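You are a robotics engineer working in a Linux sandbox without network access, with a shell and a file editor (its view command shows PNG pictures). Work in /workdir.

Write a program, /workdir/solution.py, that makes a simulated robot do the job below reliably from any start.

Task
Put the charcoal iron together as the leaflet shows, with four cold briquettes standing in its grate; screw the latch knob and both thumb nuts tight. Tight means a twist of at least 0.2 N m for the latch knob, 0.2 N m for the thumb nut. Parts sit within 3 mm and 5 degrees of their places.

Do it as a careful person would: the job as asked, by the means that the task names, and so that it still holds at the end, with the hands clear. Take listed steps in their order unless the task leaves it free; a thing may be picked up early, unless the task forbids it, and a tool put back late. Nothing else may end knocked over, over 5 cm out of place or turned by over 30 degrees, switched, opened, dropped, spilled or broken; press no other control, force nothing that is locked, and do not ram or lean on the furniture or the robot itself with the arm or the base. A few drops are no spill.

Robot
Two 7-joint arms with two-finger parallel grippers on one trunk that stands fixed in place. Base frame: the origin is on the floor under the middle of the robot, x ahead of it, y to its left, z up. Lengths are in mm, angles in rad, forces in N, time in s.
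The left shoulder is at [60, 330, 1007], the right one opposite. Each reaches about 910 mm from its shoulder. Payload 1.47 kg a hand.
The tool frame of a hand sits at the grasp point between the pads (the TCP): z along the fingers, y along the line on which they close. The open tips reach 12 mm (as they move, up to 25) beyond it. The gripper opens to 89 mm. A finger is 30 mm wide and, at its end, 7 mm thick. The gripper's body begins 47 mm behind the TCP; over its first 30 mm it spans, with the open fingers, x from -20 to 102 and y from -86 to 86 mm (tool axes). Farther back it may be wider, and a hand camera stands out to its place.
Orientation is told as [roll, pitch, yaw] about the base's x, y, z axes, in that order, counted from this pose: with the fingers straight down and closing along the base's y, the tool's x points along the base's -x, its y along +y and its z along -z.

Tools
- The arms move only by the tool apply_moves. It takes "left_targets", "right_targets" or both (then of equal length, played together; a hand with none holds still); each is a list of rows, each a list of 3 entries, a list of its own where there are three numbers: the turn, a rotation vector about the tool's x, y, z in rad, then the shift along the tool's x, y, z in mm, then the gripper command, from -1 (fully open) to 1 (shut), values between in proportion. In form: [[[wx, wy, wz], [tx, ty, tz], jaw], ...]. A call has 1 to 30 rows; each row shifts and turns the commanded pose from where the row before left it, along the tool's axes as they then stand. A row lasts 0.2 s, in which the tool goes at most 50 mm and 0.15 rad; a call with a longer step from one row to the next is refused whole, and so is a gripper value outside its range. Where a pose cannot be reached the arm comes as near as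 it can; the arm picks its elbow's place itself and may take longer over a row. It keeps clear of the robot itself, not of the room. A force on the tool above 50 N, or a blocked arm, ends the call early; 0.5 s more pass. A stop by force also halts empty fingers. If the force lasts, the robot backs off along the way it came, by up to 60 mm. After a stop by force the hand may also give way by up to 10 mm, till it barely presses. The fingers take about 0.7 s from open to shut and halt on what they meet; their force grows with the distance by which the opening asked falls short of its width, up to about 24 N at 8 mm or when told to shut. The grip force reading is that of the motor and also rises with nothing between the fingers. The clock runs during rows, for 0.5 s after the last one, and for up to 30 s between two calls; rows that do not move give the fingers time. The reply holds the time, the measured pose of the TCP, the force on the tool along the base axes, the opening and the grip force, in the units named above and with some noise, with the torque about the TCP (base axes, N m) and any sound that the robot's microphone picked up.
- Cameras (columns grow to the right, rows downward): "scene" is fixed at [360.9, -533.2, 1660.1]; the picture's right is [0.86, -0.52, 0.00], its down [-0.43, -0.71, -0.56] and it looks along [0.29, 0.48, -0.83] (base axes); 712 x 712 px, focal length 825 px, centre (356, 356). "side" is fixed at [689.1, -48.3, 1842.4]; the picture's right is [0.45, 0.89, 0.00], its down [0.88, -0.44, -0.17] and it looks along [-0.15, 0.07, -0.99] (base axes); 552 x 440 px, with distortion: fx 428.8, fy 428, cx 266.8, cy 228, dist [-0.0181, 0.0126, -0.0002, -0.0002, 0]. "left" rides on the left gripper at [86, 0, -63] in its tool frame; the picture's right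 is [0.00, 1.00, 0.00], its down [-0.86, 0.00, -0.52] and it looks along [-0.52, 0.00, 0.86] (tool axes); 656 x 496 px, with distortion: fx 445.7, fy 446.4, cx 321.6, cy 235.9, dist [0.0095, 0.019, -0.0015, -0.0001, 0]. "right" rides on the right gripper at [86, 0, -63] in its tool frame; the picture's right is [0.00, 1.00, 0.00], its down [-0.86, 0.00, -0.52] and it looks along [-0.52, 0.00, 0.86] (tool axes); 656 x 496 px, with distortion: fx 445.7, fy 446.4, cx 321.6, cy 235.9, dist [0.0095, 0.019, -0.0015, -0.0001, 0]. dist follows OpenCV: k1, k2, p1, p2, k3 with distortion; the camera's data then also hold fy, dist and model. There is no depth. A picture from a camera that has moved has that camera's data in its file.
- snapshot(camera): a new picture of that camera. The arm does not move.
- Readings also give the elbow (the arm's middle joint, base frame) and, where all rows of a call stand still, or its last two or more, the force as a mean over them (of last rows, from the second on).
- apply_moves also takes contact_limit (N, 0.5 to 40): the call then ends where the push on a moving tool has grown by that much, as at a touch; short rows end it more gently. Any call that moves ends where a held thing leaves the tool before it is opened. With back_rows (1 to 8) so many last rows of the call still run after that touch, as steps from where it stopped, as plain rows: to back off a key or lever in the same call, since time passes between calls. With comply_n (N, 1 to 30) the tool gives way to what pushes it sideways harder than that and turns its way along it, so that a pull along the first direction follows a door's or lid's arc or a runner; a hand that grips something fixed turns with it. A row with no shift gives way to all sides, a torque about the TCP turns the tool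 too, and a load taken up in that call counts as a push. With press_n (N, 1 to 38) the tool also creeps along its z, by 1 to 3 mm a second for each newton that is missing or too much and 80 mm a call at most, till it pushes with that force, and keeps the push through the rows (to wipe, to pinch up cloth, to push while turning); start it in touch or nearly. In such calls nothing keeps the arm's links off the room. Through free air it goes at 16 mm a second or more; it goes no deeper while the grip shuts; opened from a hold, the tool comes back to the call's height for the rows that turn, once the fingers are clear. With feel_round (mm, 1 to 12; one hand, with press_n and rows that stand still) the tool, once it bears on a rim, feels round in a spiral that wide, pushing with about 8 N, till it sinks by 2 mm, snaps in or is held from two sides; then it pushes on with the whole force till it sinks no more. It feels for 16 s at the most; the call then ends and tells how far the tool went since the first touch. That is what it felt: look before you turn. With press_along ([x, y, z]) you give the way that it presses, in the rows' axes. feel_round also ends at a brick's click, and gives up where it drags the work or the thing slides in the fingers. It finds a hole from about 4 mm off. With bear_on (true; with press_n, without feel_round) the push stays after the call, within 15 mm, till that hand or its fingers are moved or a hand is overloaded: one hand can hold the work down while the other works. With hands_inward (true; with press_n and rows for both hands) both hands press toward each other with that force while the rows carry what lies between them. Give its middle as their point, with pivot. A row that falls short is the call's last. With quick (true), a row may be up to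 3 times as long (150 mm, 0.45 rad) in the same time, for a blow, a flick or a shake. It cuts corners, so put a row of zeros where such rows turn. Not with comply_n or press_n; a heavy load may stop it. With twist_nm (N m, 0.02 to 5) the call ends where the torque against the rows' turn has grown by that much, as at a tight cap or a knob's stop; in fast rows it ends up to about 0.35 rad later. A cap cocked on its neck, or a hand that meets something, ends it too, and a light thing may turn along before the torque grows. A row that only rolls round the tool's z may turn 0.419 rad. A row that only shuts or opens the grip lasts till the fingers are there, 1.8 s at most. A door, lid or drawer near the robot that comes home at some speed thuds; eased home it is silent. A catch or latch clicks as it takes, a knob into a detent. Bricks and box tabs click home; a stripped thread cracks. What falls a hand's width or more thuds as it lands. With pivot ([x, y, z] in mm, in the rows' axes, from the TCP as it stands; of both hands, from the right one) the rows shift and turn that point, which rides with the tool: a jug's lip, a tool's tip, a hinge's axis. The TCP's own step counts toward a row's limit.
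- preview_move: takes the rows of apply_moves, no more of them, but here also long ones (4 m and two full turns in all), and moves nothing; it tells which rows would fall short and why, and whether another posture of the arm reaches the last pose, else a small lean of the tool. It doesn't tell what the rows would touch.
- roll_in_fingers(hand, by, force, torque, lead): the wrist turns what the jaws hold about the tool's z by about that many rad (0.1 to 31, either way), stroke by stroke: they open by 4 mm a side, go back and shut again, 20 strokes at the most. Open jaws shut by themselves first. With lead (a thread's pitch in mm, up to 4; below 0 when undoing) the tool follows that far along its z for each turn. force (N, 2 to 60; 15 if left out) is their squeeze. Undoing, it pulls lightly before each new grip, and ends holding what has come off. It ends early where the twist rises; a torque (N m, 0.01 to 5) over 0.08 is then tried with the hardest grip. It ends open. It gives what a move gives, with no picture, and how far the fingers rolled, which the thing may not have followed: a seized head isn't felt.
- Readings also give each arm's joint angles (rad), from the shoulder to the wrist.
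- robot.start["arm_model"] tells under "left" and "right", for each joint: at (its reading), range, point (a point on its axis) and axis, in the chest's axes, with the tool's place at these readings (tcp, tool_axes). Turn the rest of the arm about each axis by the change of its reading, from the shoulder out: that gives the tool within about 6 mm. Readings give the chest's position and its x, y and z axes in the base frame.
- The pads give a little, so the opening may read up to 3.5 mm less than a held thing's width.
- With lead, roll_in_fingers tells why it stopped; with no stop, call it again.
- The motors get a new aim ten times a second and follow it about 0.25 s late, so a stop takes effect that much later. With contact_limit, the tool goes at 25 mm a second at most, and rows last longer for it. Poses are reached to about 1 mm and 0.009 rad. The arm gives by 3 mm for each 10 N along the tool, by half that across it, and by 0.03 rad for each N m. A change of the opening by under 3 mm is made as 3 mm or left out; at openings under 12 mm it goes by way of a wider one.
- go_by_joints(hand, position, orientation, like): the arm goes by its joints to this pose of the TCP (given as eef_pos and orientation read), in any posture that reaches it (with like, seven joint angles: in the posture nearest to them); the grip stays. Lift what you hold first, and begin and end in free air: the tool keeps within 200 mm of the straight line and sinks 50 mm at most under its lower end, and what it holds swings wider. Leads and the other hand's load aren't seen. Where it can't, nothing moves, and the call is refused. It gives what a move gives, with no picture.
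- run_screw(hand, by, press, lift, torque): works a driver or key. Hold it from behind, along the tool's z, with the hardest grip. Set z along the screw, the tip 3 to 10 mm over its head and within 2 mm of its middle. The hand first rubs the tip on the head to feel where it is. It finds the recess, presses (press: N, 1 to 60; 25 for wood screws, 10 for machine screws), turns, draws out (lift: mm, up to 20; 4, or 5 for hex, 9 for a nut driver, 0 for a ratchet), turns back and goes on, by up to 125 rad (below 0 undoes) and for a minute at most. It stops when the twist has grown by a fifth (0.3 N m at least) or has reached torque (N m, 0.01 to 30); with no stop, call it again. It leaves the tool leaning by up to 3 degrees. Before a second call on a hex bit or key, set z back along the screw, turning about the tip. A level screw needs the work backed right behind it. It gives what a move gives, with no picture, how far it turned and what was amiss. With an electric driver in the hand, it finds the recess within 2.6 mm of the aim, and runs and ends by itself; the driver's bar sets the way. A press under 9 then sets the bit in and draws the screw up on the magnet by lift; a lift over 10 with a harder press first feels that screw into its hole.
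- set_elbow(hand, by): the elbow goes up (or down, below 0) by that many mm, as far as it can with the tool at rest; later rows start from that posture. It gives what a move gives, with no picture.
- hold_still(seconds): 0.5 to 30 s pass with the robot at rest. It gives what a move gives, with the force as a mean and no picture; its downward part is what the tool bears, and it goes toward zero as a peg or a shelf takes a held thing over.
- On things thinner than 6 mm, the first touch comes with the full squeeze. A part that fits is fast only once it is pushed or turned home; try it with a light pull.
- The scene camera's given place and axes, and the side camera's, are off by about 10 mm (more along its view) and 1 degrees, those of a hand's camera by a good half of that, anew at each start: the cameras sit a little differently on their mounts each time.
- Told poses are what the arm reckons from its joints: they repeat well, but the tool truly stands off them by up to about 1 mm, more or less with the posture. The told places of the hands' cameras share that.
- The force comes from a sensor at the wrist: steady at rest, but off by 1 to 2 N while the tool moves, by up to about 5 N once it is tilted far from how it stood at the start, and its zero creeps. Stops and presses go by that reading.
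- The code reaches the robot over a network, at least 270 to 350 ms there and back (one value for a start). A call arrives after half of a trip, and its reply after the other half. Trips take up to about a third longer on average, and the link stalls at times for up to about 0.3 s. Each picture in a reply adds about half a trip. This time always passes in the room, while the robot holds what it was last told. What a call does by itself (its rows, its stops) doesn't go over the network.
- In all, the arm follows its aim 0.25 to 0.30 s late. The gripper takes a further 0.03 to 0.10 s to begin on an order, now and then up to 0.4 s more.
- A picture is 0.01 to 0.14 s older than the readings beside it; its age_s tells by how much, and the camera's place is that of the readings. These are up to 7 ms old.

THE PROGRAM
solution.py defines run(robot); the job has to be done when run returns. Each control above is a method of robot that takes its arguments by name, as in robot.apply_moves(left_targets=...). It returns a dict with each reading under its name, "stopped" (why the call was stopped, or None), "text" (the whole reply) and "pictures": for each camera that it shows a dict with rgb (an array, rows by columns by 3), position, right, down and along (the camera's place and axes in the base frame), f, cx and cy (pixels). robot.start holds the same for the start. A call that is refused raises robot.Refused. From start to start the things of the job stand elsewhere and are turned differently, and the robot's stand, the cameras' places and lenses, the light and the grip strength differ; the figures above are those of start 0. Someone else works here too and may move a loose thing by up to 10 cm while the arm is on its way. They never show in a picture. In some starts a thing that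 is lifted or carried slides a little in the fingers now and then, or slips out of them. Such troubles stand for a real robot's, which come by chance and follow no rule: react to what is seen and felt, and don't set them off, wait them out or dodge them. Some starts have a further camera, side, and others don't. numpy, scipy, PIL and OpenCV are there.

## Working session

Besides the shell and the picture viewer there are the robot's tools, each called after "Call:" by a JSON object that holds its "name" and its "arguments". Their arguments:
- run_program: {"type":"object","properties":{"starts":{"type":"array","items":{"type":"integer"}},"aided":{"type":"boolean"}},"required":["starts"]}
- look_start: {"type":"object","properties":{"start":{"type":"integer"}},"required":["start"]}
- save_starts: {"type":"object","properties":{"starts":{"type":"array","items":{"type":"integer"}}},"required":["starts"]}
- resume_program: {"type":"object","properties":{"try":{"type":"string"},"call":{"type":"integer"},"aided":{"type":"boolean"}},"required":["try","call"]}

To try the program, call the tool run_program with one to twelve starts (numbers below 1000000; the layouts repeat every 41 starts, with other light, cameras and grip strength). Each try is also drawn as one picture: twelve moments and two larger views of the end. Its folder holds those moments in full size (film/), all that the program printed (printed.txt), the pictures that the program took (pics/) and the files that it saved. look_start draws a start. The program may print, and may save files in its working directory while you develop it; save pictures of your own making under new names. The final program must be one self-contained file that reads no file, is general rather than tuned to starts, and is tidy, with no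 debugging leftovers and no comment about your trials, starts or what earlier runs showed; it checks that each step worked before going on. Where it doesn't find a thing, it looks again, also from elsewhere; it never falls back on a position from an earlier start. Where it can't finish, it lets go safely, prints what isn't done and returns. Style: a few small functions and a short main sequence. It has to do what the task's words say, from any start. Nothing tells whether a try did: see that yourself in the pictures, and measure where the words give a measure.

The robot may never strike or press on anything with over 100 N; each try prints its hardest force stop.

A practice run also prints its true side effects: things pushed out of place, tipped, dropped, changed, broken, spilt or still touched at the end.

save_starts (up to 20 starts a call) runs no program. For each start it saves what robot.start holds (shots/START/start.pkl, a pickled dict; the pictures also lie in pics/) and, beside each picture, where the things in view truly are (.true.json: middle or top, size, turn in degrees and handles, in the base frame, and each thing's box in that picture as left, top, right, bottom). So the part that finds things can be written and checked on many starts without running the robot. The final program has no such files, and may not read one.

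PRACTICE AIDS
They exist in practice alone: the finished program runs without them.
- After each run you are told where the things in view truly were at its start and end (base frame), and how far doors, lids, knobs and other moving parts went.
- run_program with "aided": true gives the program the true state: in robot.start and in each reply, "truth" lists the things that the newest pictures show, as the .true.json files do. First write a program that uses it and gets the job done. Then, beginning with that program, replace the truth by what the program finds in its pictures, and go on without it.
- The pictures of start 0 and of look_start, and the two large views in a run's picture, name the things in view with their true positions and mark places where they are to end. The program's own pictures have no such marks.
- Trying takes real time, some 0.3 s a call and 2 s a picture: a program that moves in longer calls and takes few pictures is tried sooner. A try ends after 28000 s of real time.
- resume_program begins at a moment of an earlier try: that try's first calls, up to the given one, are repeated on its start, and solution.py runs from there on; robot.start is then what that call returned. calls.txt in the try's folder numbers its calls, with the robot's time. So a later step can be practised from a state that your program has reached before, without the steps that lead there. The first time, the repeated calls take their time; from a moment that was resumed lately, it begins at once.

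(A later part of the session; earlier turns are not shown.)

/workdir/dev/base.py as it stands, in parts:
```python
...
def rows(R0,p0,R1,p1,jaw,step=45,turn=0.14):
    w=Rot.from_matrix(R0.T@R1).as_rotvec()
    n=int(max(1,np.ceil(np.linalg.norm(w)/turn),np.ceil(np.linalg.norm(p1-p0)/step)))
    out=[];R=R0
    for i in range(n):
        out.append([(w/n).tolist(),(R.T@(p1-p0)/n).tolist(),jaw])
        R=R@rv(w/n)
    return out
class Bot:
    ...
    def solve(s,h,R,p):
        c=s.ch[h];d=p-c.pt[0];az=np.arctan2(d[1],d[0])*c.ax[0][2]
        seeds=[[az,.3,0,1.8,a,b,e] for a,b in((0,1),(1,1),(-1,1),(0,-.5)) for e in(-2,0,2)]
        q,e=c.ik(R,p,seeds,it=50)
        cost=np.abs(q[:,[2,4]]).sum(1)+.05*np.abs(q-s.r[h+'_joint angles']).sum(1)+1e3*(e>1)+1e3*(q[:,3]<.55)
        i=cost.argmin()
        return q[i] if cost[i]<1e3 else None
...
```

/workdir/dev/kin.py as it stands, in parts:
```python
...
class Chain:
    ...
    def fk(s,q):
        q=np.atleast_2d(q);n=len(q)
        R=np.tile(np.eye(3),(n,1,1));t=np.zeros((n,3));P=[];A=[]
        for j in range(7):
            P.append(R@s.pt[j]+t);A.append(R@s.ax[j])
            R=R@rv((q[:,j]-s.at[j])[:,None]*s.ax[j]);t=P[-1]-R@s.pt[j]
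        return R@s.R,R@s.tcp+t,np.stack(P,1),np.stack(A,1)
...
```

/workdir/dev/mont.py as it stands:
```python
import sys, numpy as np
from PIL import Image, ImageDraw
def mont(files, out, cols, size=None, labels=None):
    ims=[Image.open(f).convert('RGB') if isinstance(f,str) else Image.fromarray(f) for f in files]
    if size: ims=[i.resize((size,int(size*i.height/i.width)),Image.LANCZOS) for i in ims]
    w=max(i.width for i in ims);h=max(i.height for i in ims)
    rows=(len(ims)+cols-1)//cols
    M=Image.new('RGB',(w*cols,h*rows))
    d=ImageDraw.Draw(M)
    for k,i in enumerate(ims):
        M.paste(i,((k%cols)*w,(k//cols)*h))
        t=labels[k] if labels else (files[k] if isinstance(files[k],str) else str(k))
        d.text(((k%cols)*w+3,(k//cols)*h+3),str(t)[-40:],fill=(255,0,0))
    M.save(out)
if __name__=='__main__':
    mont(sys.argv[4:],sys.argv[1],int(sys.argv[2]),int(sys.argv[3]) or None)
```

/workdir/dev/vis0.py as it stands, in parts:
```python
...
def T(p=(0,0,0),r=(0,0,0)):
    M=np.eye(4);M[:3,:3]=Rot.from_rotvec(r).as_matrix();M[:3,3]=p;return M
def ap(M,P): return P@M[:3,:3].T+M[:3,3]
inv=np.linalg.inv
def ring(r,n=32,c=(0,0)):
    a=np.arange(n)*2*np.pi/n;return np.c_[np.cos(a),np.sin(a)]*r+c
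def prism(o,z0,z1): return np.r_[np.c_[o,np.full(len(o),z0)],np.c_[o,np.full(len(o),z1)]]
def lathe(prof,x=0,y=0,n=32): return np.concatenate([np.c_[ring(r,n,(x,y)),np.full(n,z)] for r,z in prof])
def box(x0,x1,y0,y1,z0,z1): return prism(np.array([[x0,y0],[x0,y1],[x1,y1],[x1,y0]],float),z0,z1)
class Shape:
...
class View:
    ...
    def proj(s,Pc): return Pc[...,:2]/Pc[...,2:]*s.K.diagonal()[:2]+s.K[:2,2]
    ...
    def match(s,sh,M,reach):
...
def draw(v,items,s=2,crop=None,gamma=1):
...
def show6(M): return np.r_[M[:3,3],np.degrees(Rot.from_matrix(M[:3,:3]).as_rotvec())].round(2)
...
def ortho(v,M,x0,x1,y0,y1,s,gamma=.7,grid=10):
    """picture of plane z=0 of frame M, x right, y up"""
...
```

```bash
cd /workdir; cat >> dev/vis0.py <<'EOF'
def fit2(views,items,free,cams=1,reaches=(8,5,3,2,2),sv=(.7,.003),verbose=False):
    names=sorted({v.p['cam'] for v in views});ni=len(items);N=6*(ni+len(names)+len(views))
    for v in views:
        if not hasattr(v,'own'): v.own=np.zeros(6);v.mount=v.fix.copy()
    pv=np.repeat(1/np.array(sv)**2,3)*8
    for reach in reaches:
        H=np.zeros((N,N));b=np.zeros(N);res=[]
        for vi,v in enumerate(views):
            o=6*(ni+len(names)+vi);H[o:o+6,o:o+6]+=np.diag(pv);b[o:o+6]-=pv*v.own
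            for k,(sh,M) in enumerate(items):
                E,u,n,w,off=v.match(sh,M,reach)
                if not len(E): continue
                C=inv(v.pose)@M;P=E[:,:3];Pc=ap(C,P)
                g=np.c_[n*v.K.diagonal()[:2],-(n*(v.proj(Pc)-v.K[:2,2])).sum(1)]/Pc[:,2:]
                go=g@C[:3,:3];Jc=np.c_[-g,-np.cross(Pc,g)];J=np.c_[go,np.cross(P,go),Jc,Jc]
                w=w/(1+(off/(reach*.3))**2);c=ni+names.index(v.p['cam'])
                ix=np.r_[6*k:6*k+6,6*c:6*c+6,o:o+6];H[np.ix_(ix,ix)]+=J.T@(J*w[:,None]);b[ix]+=J.T@(w*off);res.append(off[w>.1])
        m=np.concatenate([*free,*[[cams]*6]*len(names),[1]*6*len(views)]).astype(bool);x=np.zeros(N)
        x[m]=np.linalg.solve((H+np.diag(np.tile([1,1,1,1e3,1e3,1e3],N//6))*.1)[np.ix_(m,m)],b[m]);x=x.reshape(-1,6)
        for k,it in enumerate(items): it[1]=it[1]@T(x[k,:3],x[k,3:])
        for vi,v in enumerate(views):
            d=x[ni+names.index(v.p['cam'])];v.mount=v.mount@T(d[:3],d[3:]);v.own=v.own+x[ni+len(names)+vi];v.fix=v.mount@T(v.own[:3],v.own[3:])
        if verbose: print(reach,np.median(np.abs(np.concatenate(res))).round(3),end=' | ')
def rrect(l,w,r): return np.concatenate([ring(r,32,(sx*(l/2-r),sy*(w/2-r))) for sx in(1,-1) for sy in(1,-1)])
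EOF
cat > dev/load0.py <<'EOF'
import pickle,sys; sys.path.insert(0,'/workdir/dev')
from vis0 import *
from mont import mont
np.set_printoptions(precision=2,suppress=True,linewidth=170)
P=pickle.load(open('/workdir/runs/004_start0/pics.pkl','rb'));V=[View(p) for p in P]
F=pickle.load(open('/workdir/dev/fix0.pkl','rb'))
for i,v in enumerate(V): v.fix=F.get(i,F[v.p['cam']])
Y=(0,0,-np.pi/2)
EOF
python3 - <<'EOF'
import sys; sys.path.insert(0,'dev')
from load0 import *
board=Shape([box(-430,430,-160,160,-12,0)],8);board.E=board.E[board.E[:,2]>-.1]
sh=Shape([prism(rrect(160,50,20),0,3)]+[lathe([(4.75,3.1),(4.75,3.15)],x) for x in(65,-65)])
br=Shape([lathe([(14,0),(14,40)])]);nut=Shape([lathe([(13.7,0),(13.7,14)])]);ha=Shape([prism(rrect(164,28,12),0,22)])
items=[[board,T((610,0,752),Y)],[sh,T((655,-290,761),Y)],[br,T((618,243,752))],[br,T((720,273,752))],[nut,T((429,-166,740))],[nut,T((460,28,752))],[ha,T((739,-33,752),(0,0,np.radians(-82)))]]
fit2(V,items,[[0]*6]+[[1,1,1,0,0,1]]+[[1,1,0,0,0,0]]*4+[[1,1,0,0,0,1]],1,(8,6,5,4,3,2,2,2),verbose=True)
print(show6(V[0].mount),show6(V[-1].mount),*[show6(i[1]) for i in items],sep='\n')
pickle.dump({'right':V[0].mount,'left':V[-1].mount,**{i:v.fix for i,v in enumerate(V)}},open('dev/fix0.pkl','wb'))
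M=T((535,-295,756),Y)
mont([ortho(V[i],M,-135,135,-70,70,3.5) for i in(1,3,5,8,6,0)],'view/m1.png',2)
EOF
```

```text
8 1.708 | 6 0.686 | 5 0.559 | 4 0.483 | 3 0.431 | 2 0.385 | 2 0.381 | 2 0.377 | [ 2.15  1.59 -5.47 -0.42  0.07  0.07]
[-3.34  6.46 -2.38 -0.02  0.31 -0.38]
[610.   0. 752.   0.   0. -90.]
[ 655.32 -289.47  761.64   -0.     -0.    -90.01]
[618.4  242.82 752.     0.     0.     0.  ]
[720.64 272.86 752.     0.     0.     0.  ]
[ 428.4  -165.22  740.      0.      0.      0.  ]
[459.79  30.19 752.     0.     0.     0.  ]
[739.29 -31.84 752.     0.     0.   -81.56]
```

View /workdir/view/m1.png

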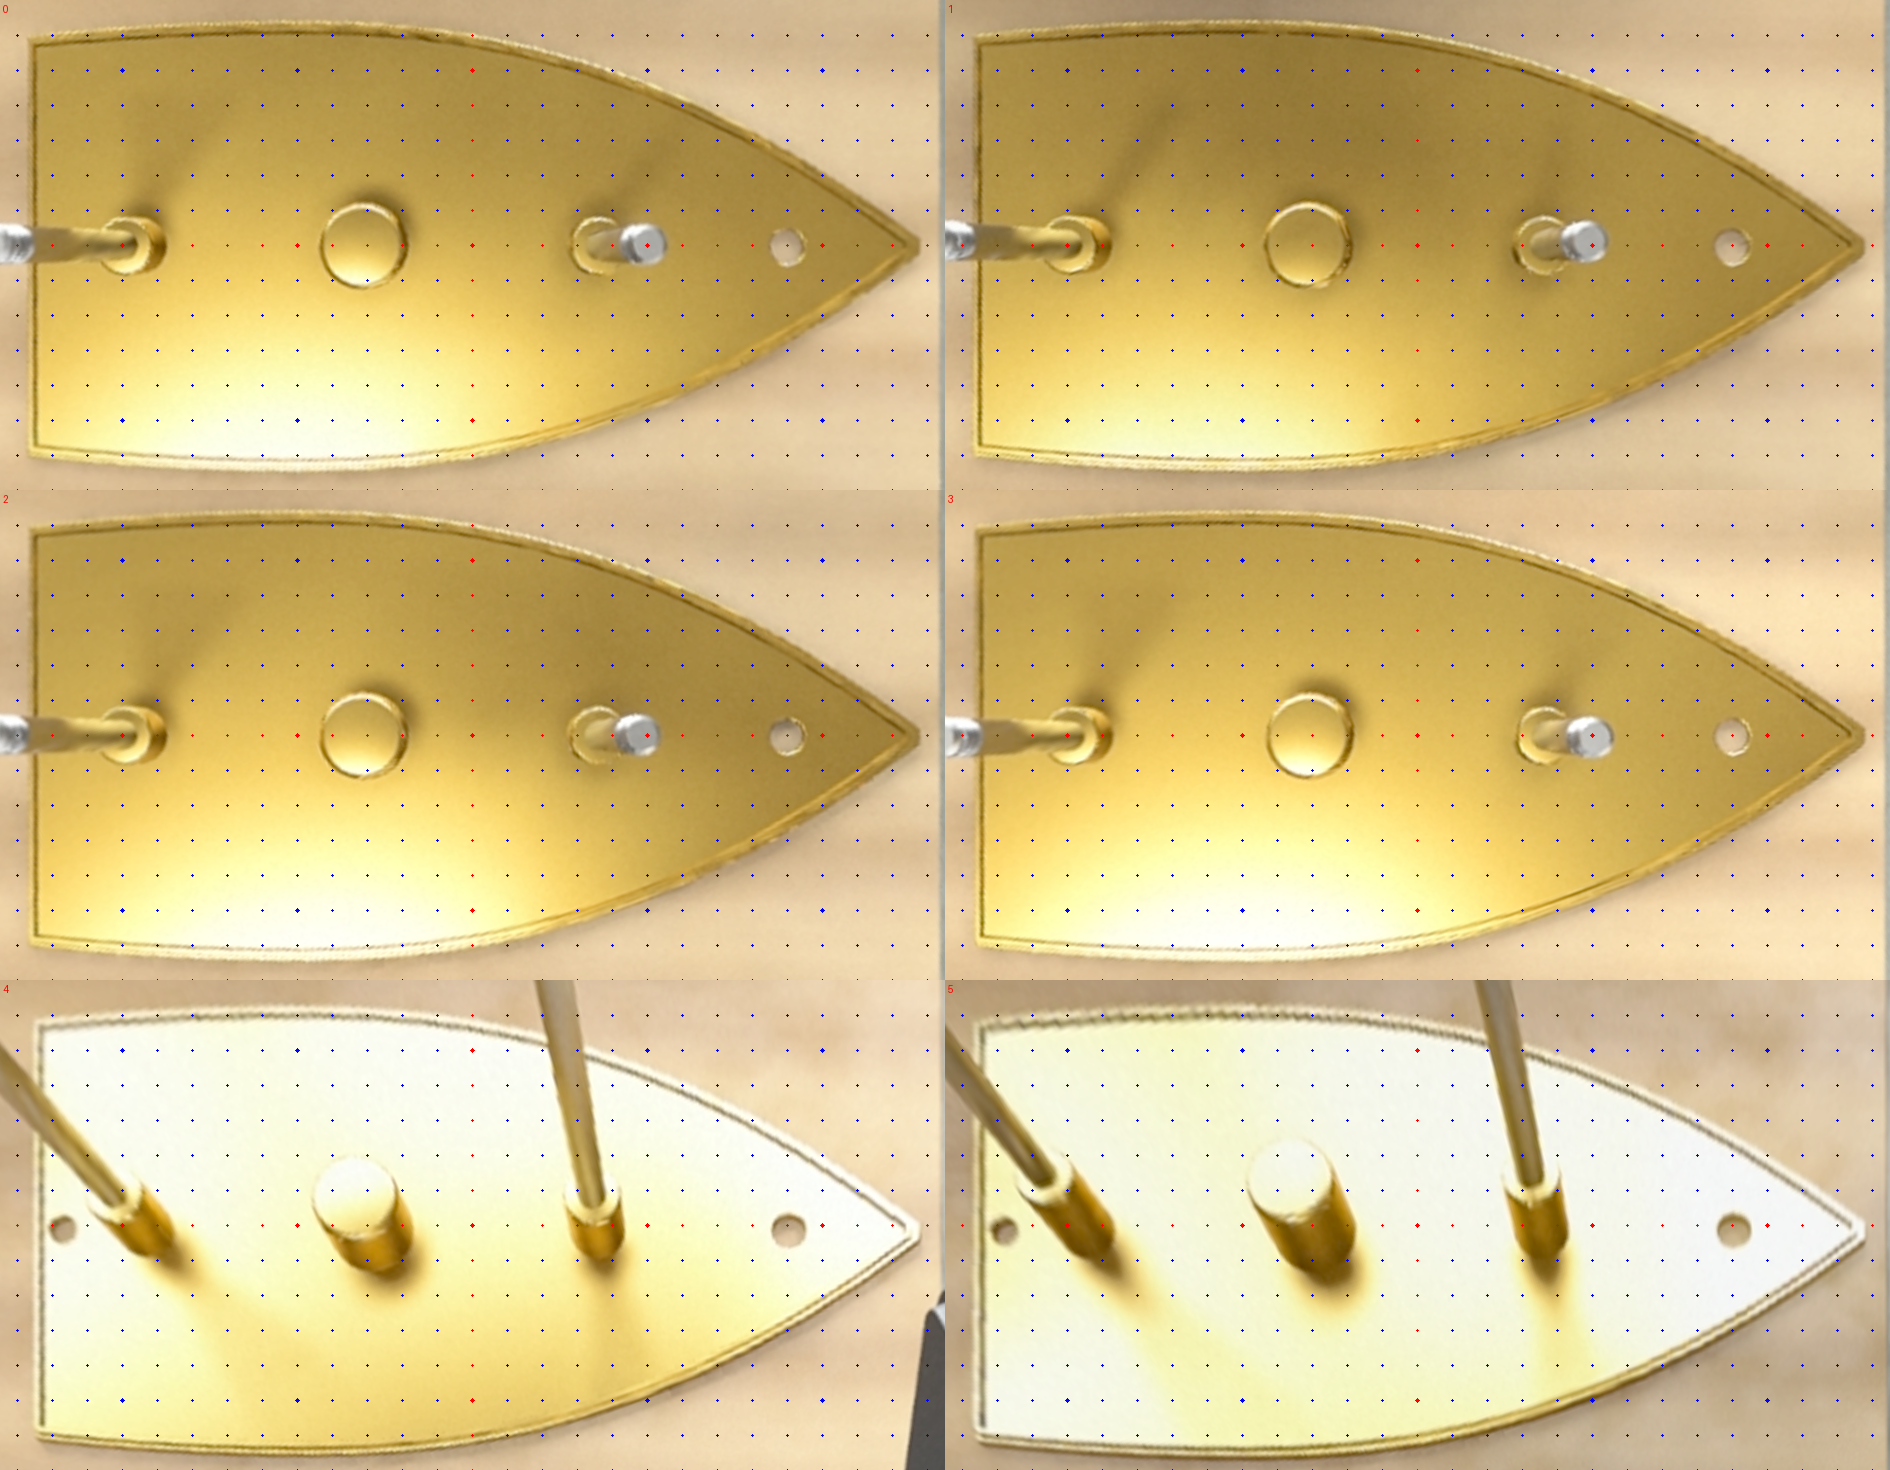

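```bash
cd /workdir; python3 - <<'EOF'
import sys; sys.path.insert(0,'dev')
from load0 import *
I=lambda z:T((615,2,z),Y)
G=lambda z:T((506,302,z),(0,0,np.radians(103)))
mont([ortho(V[11],I(822),-135,135,-70,70,3.5),ortho(V[12],I(822),-135,135,-70,70,3.5),ortho(V[13],I(762),-135,135,-70,70,3.5),ortho(V[12],I(762),-135,135,-70,70,3.5)]+[ortho(V[i],G(758),-105,105,-58,58,4.3,.45) for i in (32,38)],'view/m1.png',2)
EOF
```

```text
(no output)
```

View /workdir/view/m1.png

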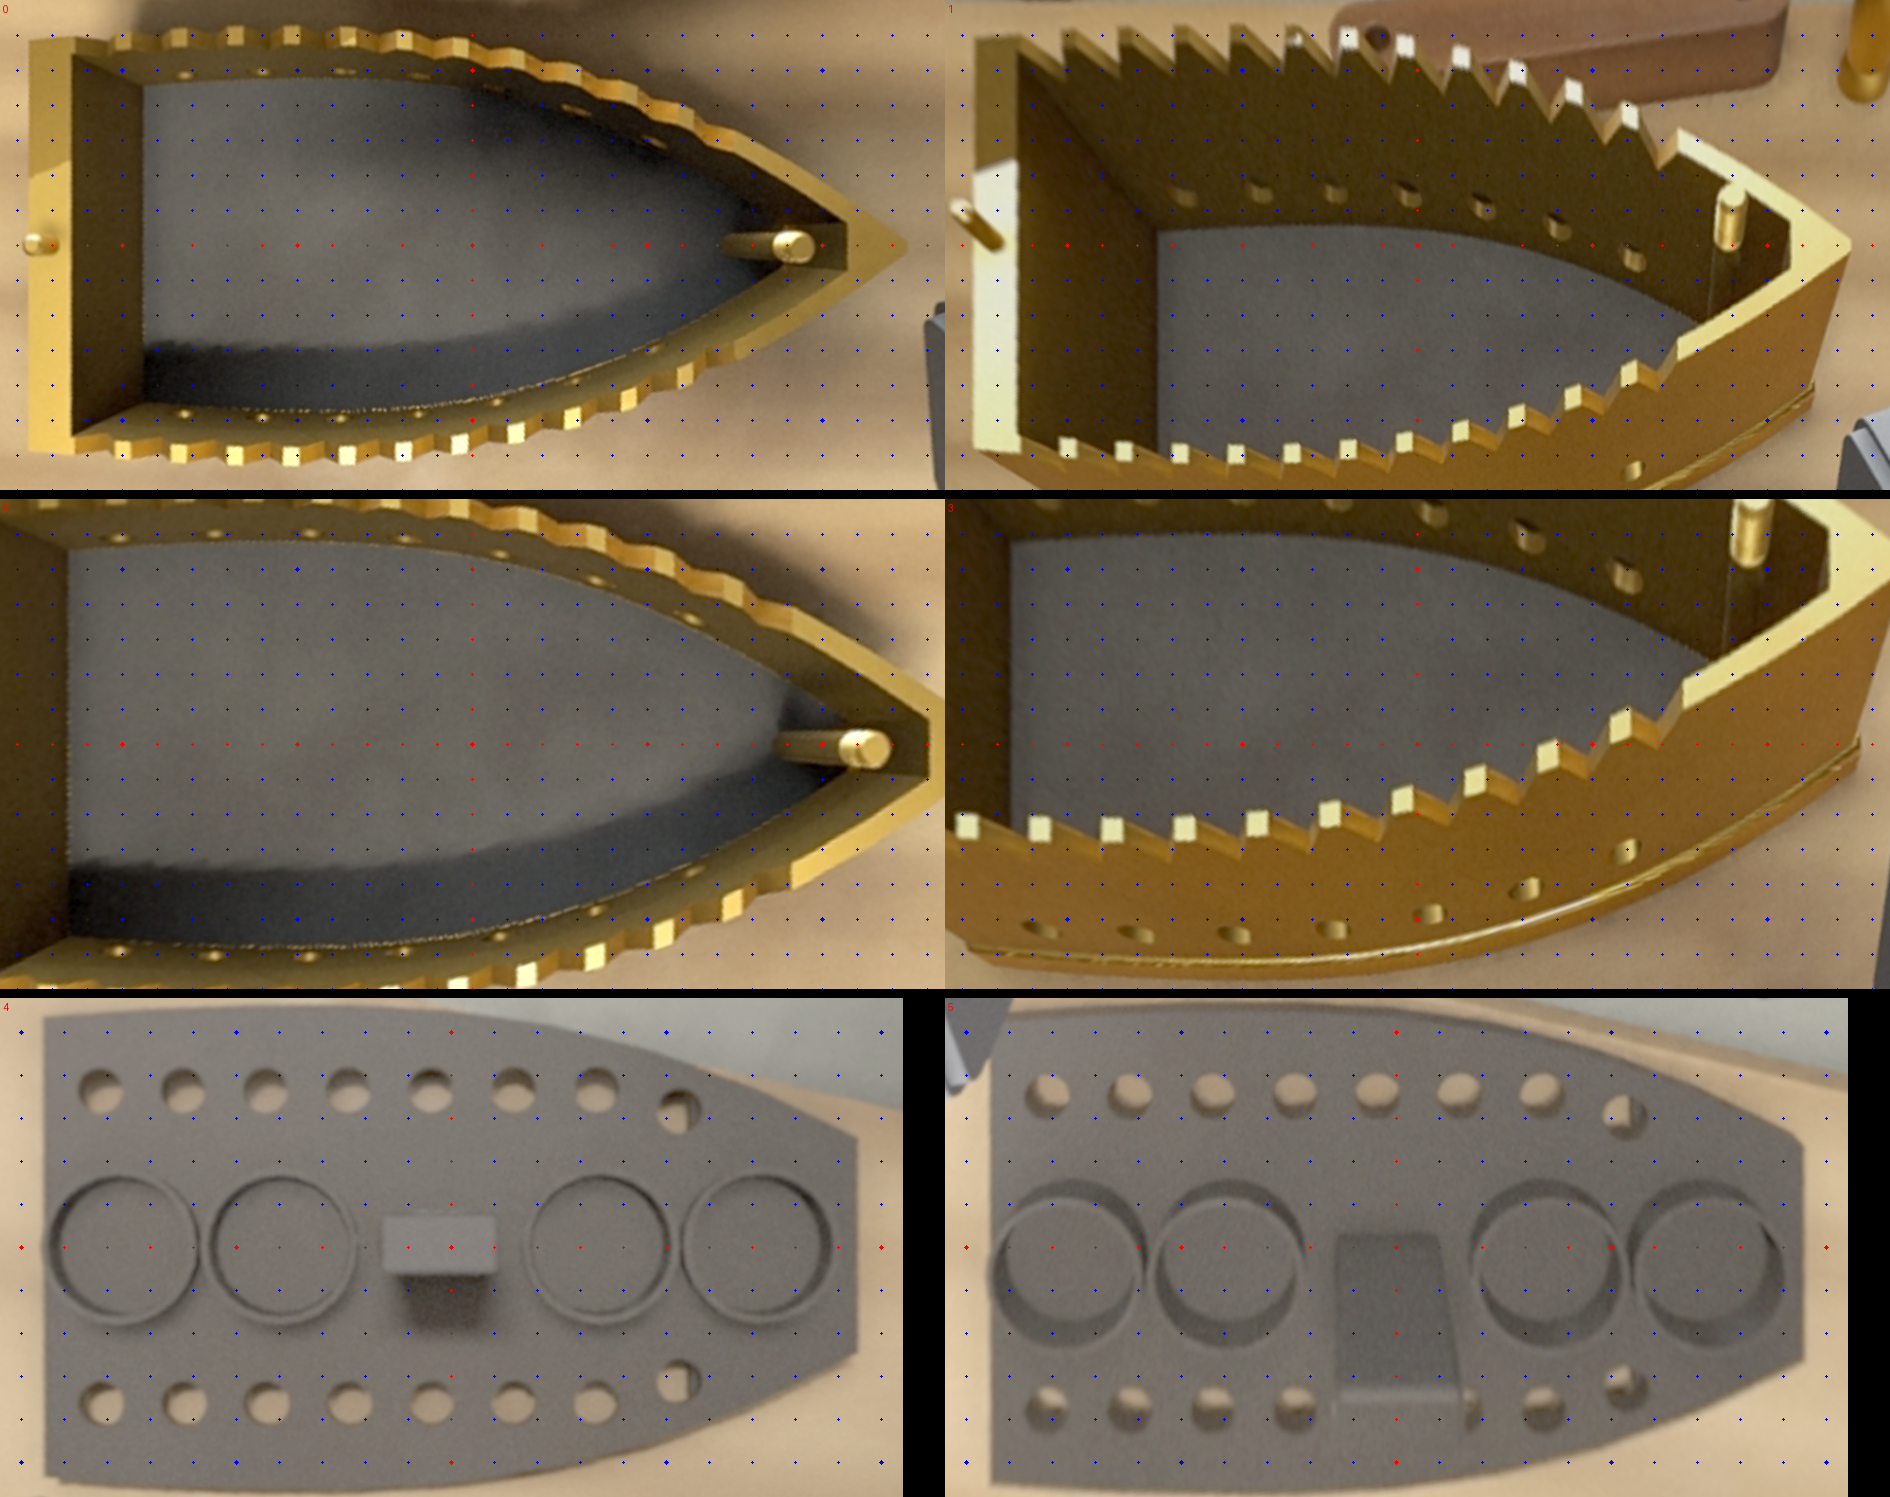

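```bash
cd /workdir; cat > dev/par.py <<'EOF'
from vis0 import *
from scipy.interpolate import CubicSpline
def outline(xs,ws,n=24):
    x=np.linspace(xs[0],xs[-1],n);w=CubicSpline(xs,ws)(x);return np.r_[np.c_[x,w],np.c_[x,-w]]
def disc(r,z,x=0,y=0): return lathe([(r,z+.1),(r,z+.12)],x,y,24)
def lid(p):
    o=outline([p['x0'],-50,0,50,90,p['x1']],[p['w%d'%i] for i in range(6)])
    S=[prism(o,0,p['t']),disc(p['rn'],p['t'],p['xn']),disc(p['rh'],p['t'],p['xh']),lathe([(p['rk'],p['zk0']),(p['rk'],p['zk1'])],p['xk']),lathe([(p['rk0'],p['t']),(p['rk0'],p['zk0'])],p['xk'])]
    for x in(p['xs0'],p['xs1']): S+=[lathe([(p['rc'],p['t']),(p['rc'],p['zc'])],x),lathe([(p['rs'],p['zc']),(p['rs'],p['zs']-1),(p['rs']-1,p['zs'])],x)]
    return S
PL=dict(x0=-127.3,x1=127.5,w0=60.5,w1=64.5,w2=61,w3=46.5,w4=26,w5=2,t=4,rn=5,xn=90,rh=3.8,xh=-117,rk=11.5,zk0=9,zk1=19,rk0=9,xk=-30,xs0=-95,xs1=35,rc=7.5,zc=17,rs=4,zs=98)
def iron(p):
    xs=[p['x0'],-50,0,50,90,p['x1']];ws=np.array([p['w%d'%i] for i in range(6)]);W=CubicSpline(xs,ws);H=p['H'];t=p['t']
    S=[prism(outline([xs[0]-p['e']]+xs[1:-1]+[xs[-1]+p['e']],ws+p['e']),0,p['zf'])]
    def wall(prof,sg): return np.array([[x,sg*(W(x)-d),z] for x,z in prof for d in(0,t)])
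    def block(a,b): return np.array([[x,sg*W(x),z] for x in(a,b) for z in(p['zf'],H) for sg in(1,-1)])
    S+=[block(p['x0'],p['xi0']),block(p['xi1'],p['x1'])]
    f=p['zf'];v=p['zv'];h=p['tw']
    for sg in(1,-1):
        c=p['xt']+p['dt']*np.arange(11);d=p['dt']/2
        S+=[wall([(x-d,f),(x+d,f),(x-d,v),(x+d,v),(x-h,H),(x+h,H)],sg) for x in c]
        S+=[wall([(p['xi0'],f),(p['xi0'],H),(c[0]-d,f),(c[0]-d,v)],sg),wall([(c[-1]+d,f),(c[-1]+d,v),(c[-1]+2*d-h,H),(p['xi1'],H),(p['xi1'],f)],sg)]
    S+=[prism(np.array([[x,sg*(W(x)-t-.6)] for x in np.linspace(p['xi0']+.6,p['xi1']-.6,20) for sg in(1,-1)]),f+.4,f+.5)]
    S+=[lathe([(p['rn'],f),(p['rn'],p['zn']-1),(p['rn']-1,p['zn'])],p['xn']),lathe([(p['rh'],H),(p['rh'],p['zh']-1),(p['rh']-1,p['zh'])],p['xh'])]
    return S
PI=dict(x0=-126,x1=124,w0=59,w1=63,w2=59,w3=44,w4=23.5,w5=1,H=70,t=5.5,e=1.5,zf=9,xi0=-114.3,xi1=107,zv=61,tw=2.2,xt=-99.5,dt=16,rn=4,zn=85,xn=89.5,rh=2.6,zh=82,xh=-120)
def grate(p):
    z=p['z1'];S=[prism(outline([p['x0'],-30,20,60,p['x1']],[p['w%d'%i] for i in range(5)]),p['z0'],z),box(p['xk']-p['lk'],p['xk']+p['lk'],-p['wk'],p['wk'],z,p['zk'])]
    for i in range(4): S+=[lathe([(p['ro'],z),(p['ro'],p['zr'])],p['r%d'%i]),disc(p['ri'],p['zr'],p['r%d'%i])]
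    for sg in(1,-1): S+=[disc(p['rh'],z,p['h0']+p['dh']*i,sg*(p['yh'] if i<7 else p['y7'])) for i in range(8)]
    return S
PG=dict(x0=-93.5,x1=93.5,w0=52.5,w1=55.5,w2=51.5,w3=40,w4=24.5,z0=3,z1=8,xk=-2.5,lk=11,wk=5.5,zk=46,ro=17.3,ri=15.5,zr=14,r0=-74,r1=-38,r2=33.5,r3=69.5,rh=5,h0=-81,dh=19,yh=36,y7=31)
def knob(p): return [lathe([(p['r0'],0),(p['r0'],p['z1']),(p['r2'],p['z2'])]),lathe([(p['r2'],p['z2']),(p['r3'],p['z3']),(p['r3'],p['z4']),(p['r5'],p['z5'])]),disc(p['rh'],-.22)]
PK=dict(r0=8.5,z1=13,r2=5,z2=19,r3=14,z3=23,z4=33,r5=6,z5=37,rh=4.3)
def pillar(p):
    e=[(p['r0'],0),(p['r0'],p['z1']),(p['r2'],p['z2'])];f=lambda q:[(r,45-z) for r,z in q];m=[(p['r2'],p['z2']),(p['r3'],15),(p['r4'],22.4)]
    return [lathe(e),lathe(f(e)),lathe(m+f(m)),disc(p['rh'],-.22),disc(p['rh'],45)]
PP=dict(r0=10,z1=4,r2=7.5,z2=8,r3=9,r4=9.7,rh=4.5)
nut=lambda p:[lathe([(p['r']-p['c'],0),(p['r'],p['c']),(p['r'],p['h']-p['c']),(p['r']-p['c'],p['h'])]),disc(p['rh'],p['h']),disc(p['rh'],-.22)]
PN=dict(r=13.8,c=.8,h=14,rh=4.3)
briq=lambda p:[lathe([(p['r']-p['c'],0),(p['r'],p['c']),(p['r'],40-p['c']),(p['r']-p['c'],40)]),disc(p['rh'],40),disc(p['rh'],-.22)]
PB=dict(r=14,c=1,rh=3.5)
shield=lambda p:[prism(rrect(p['l'],p['w'],p['r']),0,3)]+[disc(p['rh'],3,s*p['x']) for s in(1,-1)]
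PS=dict(l=160,w=50,r=20,rh=4.75,x=65)
handle=lambda p:[prism(rrect(p['l'],p['w'],p['r']),0,p['h'])]+[disc(p['rh'],p['h'],s*p['x']) for s in(1,-1)]
PH=dict(l=164,w=28,r=12,rh=4.75,x=65,h=22)
def score(views,sh,Ms):
    tot=n=0
    for v in views:
        for M in Ms:
            E,u,_,w,off=v.match(sh,M,3);tot+=(w*np.exp(-(off/1.2)**2)).sum();n+=w.sum()
    return tot/n
def tune(views,f,p,Ms,keys=None,d=.5):
    for k in keys or p:
        dd=d*(.15 if k in('dt','dh') else 1)
        c=[score(views,Shape(f({**p,k:p[k]+s*dd})),Ms) for s in(-1,0,1)];den=c[0]-2*c[1]+c[2]
        st=np.clip(.5*(c[0]-c[2])/den,-1.5,1.5) if den<0 else np.sign(c[2]-c[0])
        p[k]=round(float(p[k]+st*dd),2)
    print(f.__name__,round(c[1],3),p,flush=True)
EOF
cat > dev/s1.py <<'EOF'
from load0 import *; from par import *
board=Shape([box(-430,430,-160,160,-12,0)],8);board.E=board.E[board.E[:,2]>-.1]
def lying(c,yaw,L): return T(c,(0,0,np.radians(yaw)))@T(r=(np.pi/2,0,0))@T((0,0,-L/2))
G=[(lid,PL,[T((535,-295,752),Y)],[0,1,2,3,4,5,6,7,8,26,27,28,30]),(iron,PI,[T((615,1.5,752),Y)],range(9,15)),(grate,PG,[T((506,302,752),(0,0,np.radians(103)))],range(31,42)),
(knob,PK,[lying((457,-54,766),73,37)],range(15,23)),(pillar,PP,[lying((422,-98,750),92,45),T((740,-146,752))],range(11,24)),(nut,PN,[T((428.4,-165.2,740)),T((460,29,752))],range(15,23)),
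(briq,PB,[T((618,243,752)),T((720,273,752))],range(42,46)),(shield,PS,[T((655,-290,761),Y)],range(24,31)),(handle,PH,[T((739,-33,752),(0,0,np.radians(-82)))],[10,11,12,13,14,23])]
if __name__=='__main__':
  for it in range(4):
    items=[[board,T((610,0,752),Y)]]+[[Shape(f(p)),M] for f,p,Ms,_ in G for M in Ms]
    free=[[0]*6,[0]*6,[1,1,0,0,0,1],[1,1,0,0,0,1],[1,0,1,0,1,0],[1,0,1,0,1,0]]+[[1,1,0,0,0,0]]*5+[[1,1,1,0,0,1],[1,1,0,0,0,1]]
    fit2(V,items,free,1,(6,4,3,2) if it==0 else (3,2,2),verbose=True);k=1;print()
    for f,p,Ms,vi in G:
        for j in range(len(Ms)): Ms[j]=items[k][1];k+=1
        tune([V[i] for i in vi],f,p,Ms,d=[.9,.7,.5,.4][it])
  print(show6(V[0].mount),show6(V[-1].mount),*[show6(i[1]) for i in items],sep='\n')
  pickle.dump({'right':V[0].mount,'left':V[-1].mount,**{i:v.fix for i,v in enumerate(V)}},open('/workdir/dev/fix0.pkl','wb'))
  pickle.dump([(p,Ms) for f,p,Ms,_ in G],open('/workdir/dev/par0.pkl','wb'))
EOF
cd dev; time python3 s1.py | tail -26
```

```text
<lambda> 0.923 {'l': 164.16, 'w': 27.73, 'r': 12.11, 'rh': 4.7, 'x': 65.05, 'h': 21.6}
3 0.42 | 2 0.38 | 2 0.376 | 
lid 0.705 {'x0': -125.48, 'x1': 129.14, 'w0': 59.92, 'w1': 63.74, 'w2': 59.7, 'w3': 46.16, 'w4': 27.09, 'w5': 0.56, 't': 3.95, 'rn': 5.1, 'xn': 90.24, 'rh': 5.02, 'xh': -117.46, 'rk': 12.09, 'zk0': 9.68, 'zk1': 19.89, 'rk0': 9.0, 'xk': -29.92, 'xs0': -95.88, 'xs1': 34.73, 'rc': 7.95, 'zc': 16.73, 'rs': 4.02, 'zs': 98.57}
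iron 0.776 {'x0': -126.56, 'x1': 123.86, 'w0': 58.94, 'w1': 62.97, 'w2': 58.67, 'w3': 44.19, 'w4': 24.54, 'w5': 1.89, 'H': 70.13, 't': 5.56, 'e': 0.86, 'zf': 7.53, 'xi0': -114.06, 'xi1': 106.53, 'zv': 60.85, 'tw': 2.25, 'xt': -99.48, 'dt': 16.0, 'rn': 4.05, 'zn': 85.38, 'xn': 88.5, 'rh': 1.85, 'zh': 82.95, 'xh': -119.45}
grate 0.735 {'x0': -93.39, 'x1': 93.5, 'w0': 53.6, 'w1': 55.84, 'w2': 51.38, 'w3': 40.02, 'w4': 24.47, 'z0': 3.46, 'z1': 8.07, 'xk': -2.33, 'lk': 11.74, 'wk': 5.78, 'zk': 45.21, 'ro': 16.65, 'ri': 15.64, 'zr': 13.16, 'r0': -73.99, 'r1': -37.91, 'r2': 34.15, 'r3': 69.13, 'rh': 4.7, 'h0': -80.22, 'dh': 18.96, 'yh': 36.04, 'y7': 31.01}
knob 0.546 {'r0': 8.92, 'z1': 12.14, 'r2': 4.08, 'z2': 17.92, 'r3': 14.27, 'z3': 21.49, 'z4': 32.81, 'r5': 5.34, 'z5': 37.16, 'rh': 3.95}
pillar 0.788 {'r0': 9.89, 'z1': 4.67, 'r2': 8.12, 'z2': 7.42, 'r3': 7.84, 'r4': 9.98, 'rh': 4.34}
<lambda> 0.674 {'r': 13.64, 'c': 0.42, 'h': 14.07, 'rh': 4.2}
<lambda> 0.918 {'r': 13.9, 'c': 1.84, 'rh': 3.73}
<lambda> 0.826 {'l': 159.65, 'w': 50.19, 'r': 18.14, 'rh': 4.65, 'x': 65.01}
<lambda> 0.927 {'l': 164.43, 'w': 27.75, 'r': 12.26, 'rh': 4.71, 'x': 65.05, 'h': 21.57}
[ 1.79  0.43 -6.41 -0.48 -0.37 -0.07]
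[-3.08  5.84 -1.88 -0.12  0.31 -0.44]
[610.   0. 752.   0.   0. -90.]
[ 535. -295.  752.    0.    0.  -90.]
[615.24   1.59 752.    -0.    -0.   -90.06]
[505.89 302.04 752.     0.     0.   103.22]
[438.12 -52.01 766.    72.45  64.1   64.1 ]
[398.61 -97.97 750.    68.55  70.42  70.42]
[ 740.38 -145.53  752.      0.      0.      0.  ]
[ 428.38 -165.7   740.      0.      0.      0.  ]
[459.93  29.32 752.     0.     0.     0.  ]
[618.18 243.41 752.     0.     0.     0.  ]
[720.57 273.4  752.     0.     0.     0.  ]
[ 655.36 -289.81  761.44   -0.     -0.    -90.03]
[739.43 -32.37 752.     0.     0.   -81.56]
real	2m12.916s
user	4m15.423s
sys	0m1.159s
```

```bash
cd /workdir/dev; cat > s2.py <<'EOF'
from s1 import *
from kin import Chain
for (f,p,Ms,_),(p2,M2) in zip(G,pickle.load(open('par0.pkl','rb'))): p.update(p2);Ms[:]=M2
items=[[board,T((610,0,752),Y)]]+[[Shape(f(p)),M] for f,p,Ms,_ in G for M in Ms]
if __name__=='__main__':
  mont([draw(V[i],[items[k]],s,(640,480),g) for i,k,s,g in((6,1,1.4,1),(4,1,1.4,1),(12,2,1.4,.7),(13,2,1.2,.7),(38,3,1.5,.45),(20,4,5,.7),(20,5,5,.7),(19,7,5,.7),(42,9,4,.5))],'../view/m1.png',3)
  d=pickle.load(open('../shots/0/start.pkl','rb'))
  for h in('right','left'):
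    ch=Chain(d['arm_model'][h],np.array([0,0,1007.]));rows=[]
    for v in V:
        if v.p['cam']!=h: continue
        J=[];r=[];W=[]
        for sh,M in items:
            E,u,n,w,off=v.match(sh,M,2)
            if not len(E): continue
            Pc=ap(inv(v.pose)@M,E[:,:3]);g=np.c_[n*v.K.diagonal()[:2],-(n*(v.proj(Pc)-v.K[:2,2])).sum(1)]/Pc[:,2:]
            x=Pc[:,:2]/Pc[:,2:];rad=(n*x).sum(1)*445
            J.append(np.c_[-g,-np.cross(Pc,g),rad,rad*(x**2).sum(1),n]);r.append(off);W.append(w/(1+(off/.7)**2))
        J=np.concatenate(J);r=np.concatenate(r);W=np.sqrt(np.concatenate(W))
        fx=np.r_[v.fix[:3,3],Rot.from_matrix(v.fix[:3,:3]).as_rotvec()];r=r+J[:,:6]@fx
        _,_,Pj,A=ch.fk(v.p['read'][h+'_joint angles']);Rc=v.told[:3,:3]
        Q=np.c_[np.cross(A[0],v.told[:3,3]-Pj[0])@Rc,A[0]@Rc].T
        Bm=np.r_[np.c_[Rc,0*Rc],np.c_[np.cross(np.eye(3),v.told[:3,3]-Pj[0,0])@Rc,Rc]].T
        rows.append((J*W[:,None],r*W,Q,Bm,W))
    nW=sum((x[4]**2).sum() for x in rows)
    def solve(name,f):
        A=np.concatenate([f(J,Q,B) for J,r,Q,B,W in rows]);b=np.concatenate([x[1] for x in rows]);x=np.linalg.lstsq(A,b,rcond=1e-7)[0]
        print(h,name,'rms',np.sqrt(((A@x-b)**2).sum()/nW).round(3),x[:3],np.degrees(x[3:6]),(x[6:]*1000).round(1))
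    solve('mount',lambda J,Q,B:J[:,:6]);solve('intr',lambda J,Q,B:J);solve('joints2-6',lambda J,Q,B:np.c_[J[:,:6],J[:,:6]@Q[:,:6]])
    solve('base',lambda J,Q,B:np.c_[J[:,:6],J[:,:6]@B]);solve('joints+intr',lambda J,Q,B:np.c_[J[:,:6],J[:,:6]@Q[:,:6],J[:,6:]])
    print('free',np.sqrt(sum(((J[:,:6]@np.linalg.lstsq(J[:,:6],r,rcond=None)[0]-r)**2).sum() for J,r,*_ in rows)/nW))
EOF
python3 s2.py
```

```text
right mount rms 2.421 [ 1.8   2.3  -5.31] [-0.25  0.15  0.05] []
right intr rms 2.382 [ 1.43  2.21 -2.48] [-0.2  -0.03  0.06] [  -12.3     4.8 -2233.8  -581.5]
right joints2-6 rms 0.872 [ 1.67  1.4  -4.97] [-0.44  0.08 -0.25] [-7.4 -2.9  3.9  4.6  4.2 -2.7]
right base rms 2.075 [ 1.89  2.03 -4.68] [-0.27  0.11 -0.11] [-1167.9   986.1   -92.5     1.2    -0.9    -4.6]
right joints+intr rms 0.871 [ 1.6   1.39 -5.17] [-0.43  0.04 -0.25] [  -7.4   -3.     3.9    4.6    4.2   -2.7    0.7    0.4 -487.9  -74.7]
free 0.453733911946215
left mount rms 0.998 [-3.19  5.55 -1.19] [-0.15  0.27 -0.38] []
left intr rms 0.981 [-3.3   5.64 -0.03] [-0.15  0.2  -0.38] [  -5.2   -1.4 -807.5  181.8]
left joints2-6 rms 0.733 [-3.31  5.5  -1.33] [-0.18  0.3  -0.32] [ 0.4 -0.7 -1.3  0.8  0.4  0.2]
left base rms 0.711 [-3.26  5.47 -1.23] [-0.15  0.29 -0.3 ] [ 359.1  -35.8 1477.2   -0.8    2.5    1.4]
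left joints+intr rms 0.723 [-3.38  5.48 -1.17] [-0.15  0.2  -0.31] [    0.6    -0.6    -1.5     0.7     0.4     0.2     0.4    -5.2 -1056.3  -314.5]
free 0.47400910568270715
```

View /workdir/view/m1.png

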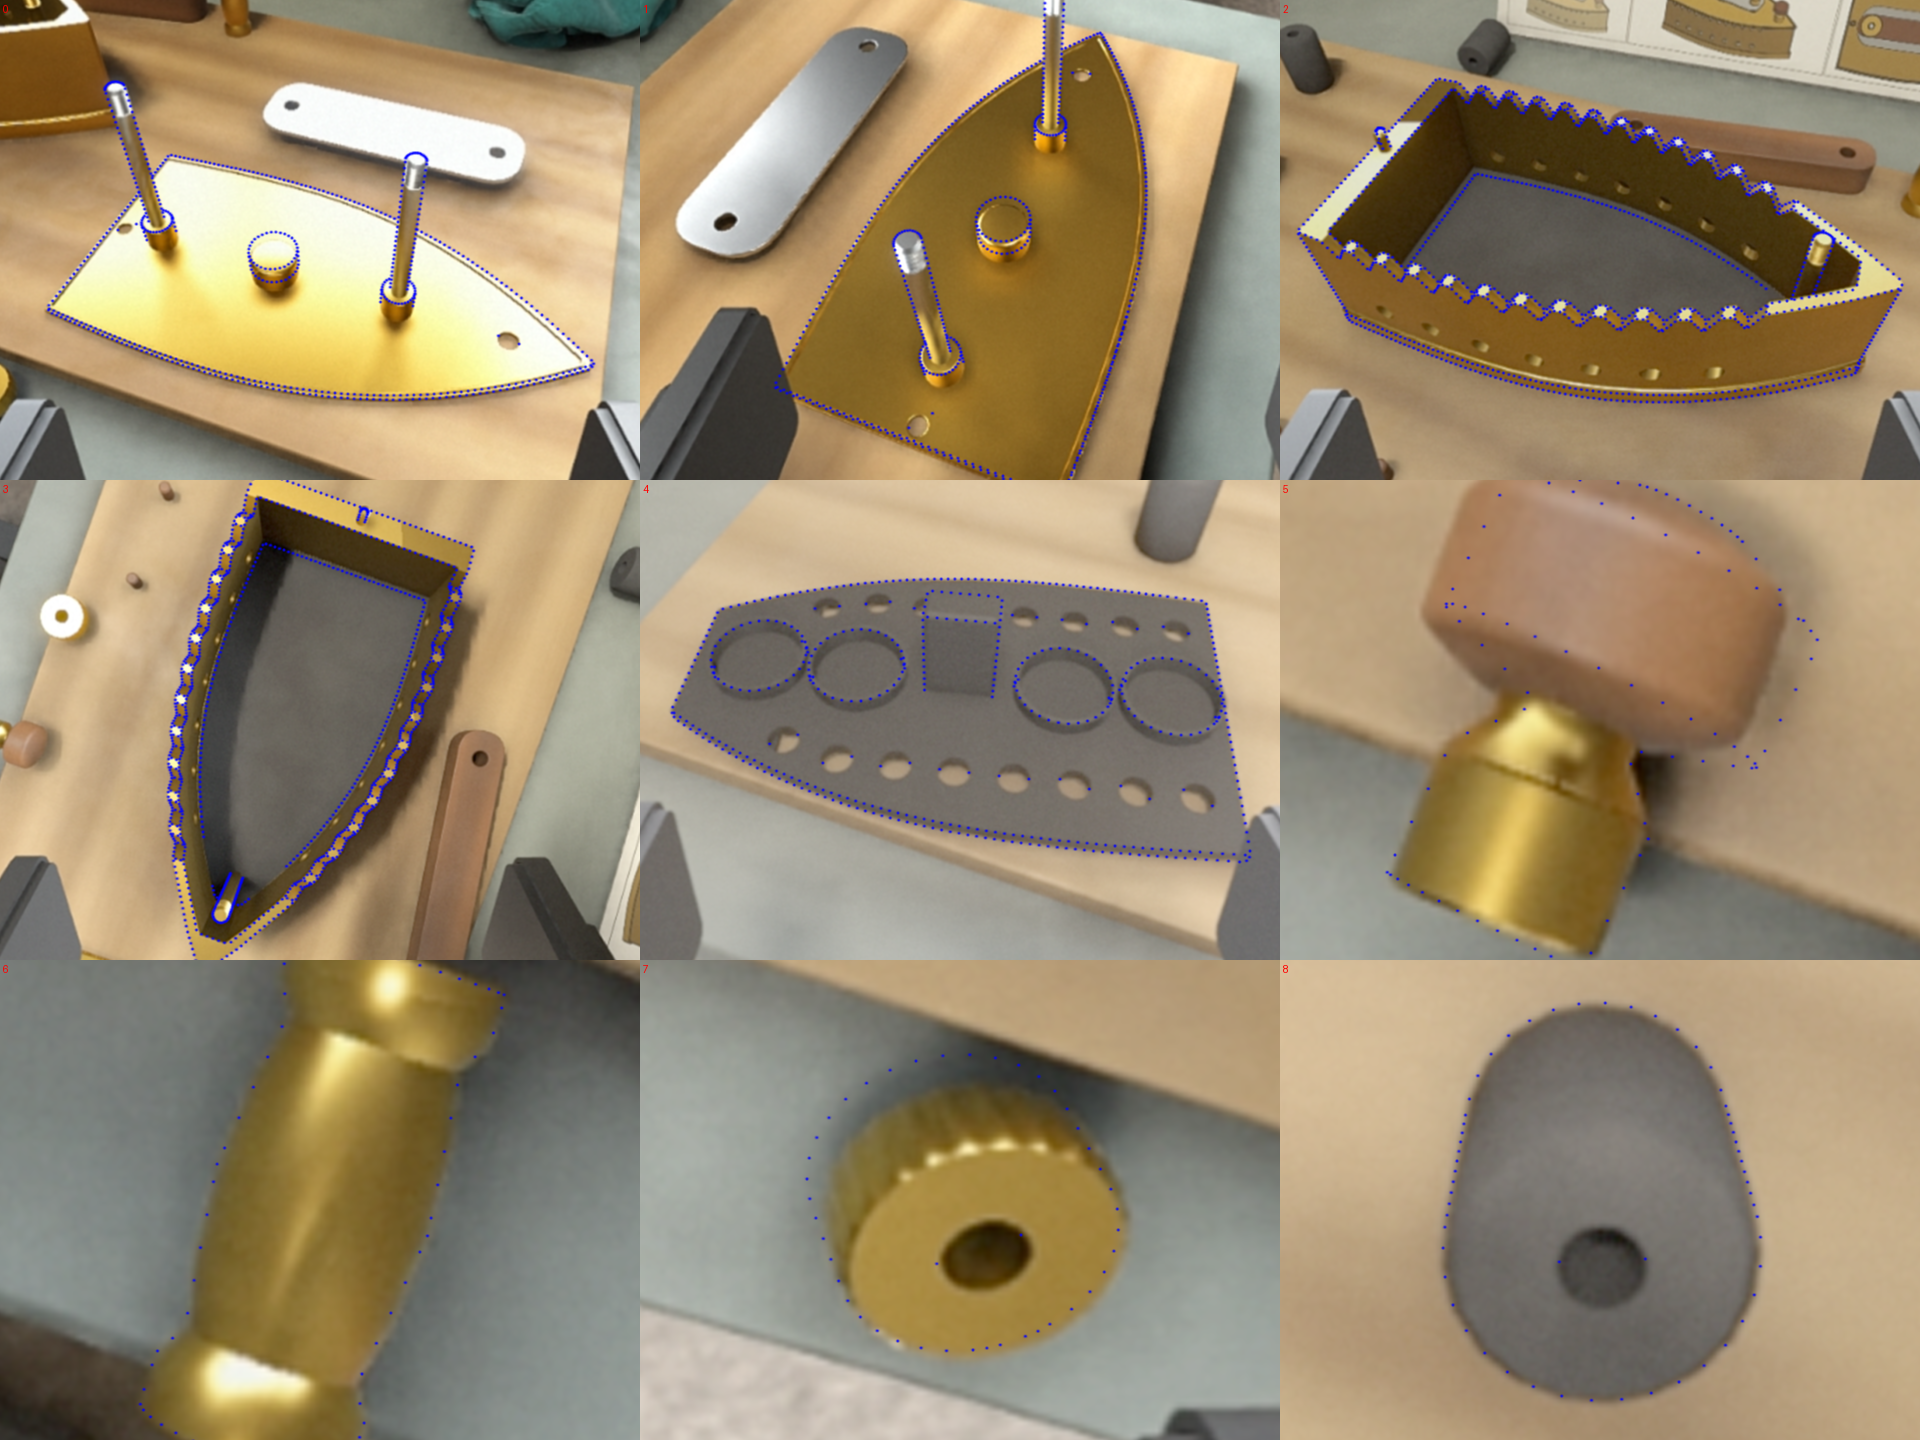

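```bash
cd /workdir/dev
python3 - <<'EOF'
import pickle,cv2,numpy as np
from mont import mont
out=[];lab=[]
for s,c in((3,'right'),(7,'right'),(8,'right'),(10,'left'),(13,'left'),(17,'right'),(21,'left'),(26,'left')):
    im=pickle.load(open(f'../shots/{s}/start.pkl','rb'))['pictures'][c]['rgb']
    g=np.log(cv2.GaussianBlur(im.astype(np.float32),(0,0),1)+12)
    u=g[...,0]-g[...,1];v=g[...,1]-g[...,2]
    w=(u>.08)&(u<.4)&(v>.2)&(v<.6)&(g[...,1]>4.6)
    u0,v0,l0=np.median(u[w]),np.median(v[w]),np.median(g[...,1][w]);print(s,c,u0,v0,np.exp(l0))
    f=np.dstack([.5+(u-u0)*2.5,.4+(v-v0)*1.0,.6+(g[...,1]-l0)*.4])
    out+=[im,(np.clip(f,0,1)*255).astype(np.uint8)];lab+=[s,s]
mont(out,'../view/m1.png',4,490,lab)
EOF
```

```text
3 right 0.17556643 0.3211031 195.41406
7 right 0.17901516 0.31629753 212.32295
8 right 0.18539047 0.31177902 170.63614
10 left 0.17003036 0.33555532 145.80064
13 left 0.19709206 0.32505846 147.84892
17 right 0.20672464 0.32151127 151.54385
21 left 0.20135593 0.34417915 137.76463
26 left 0.13331056 0.30009246 171.36217
```

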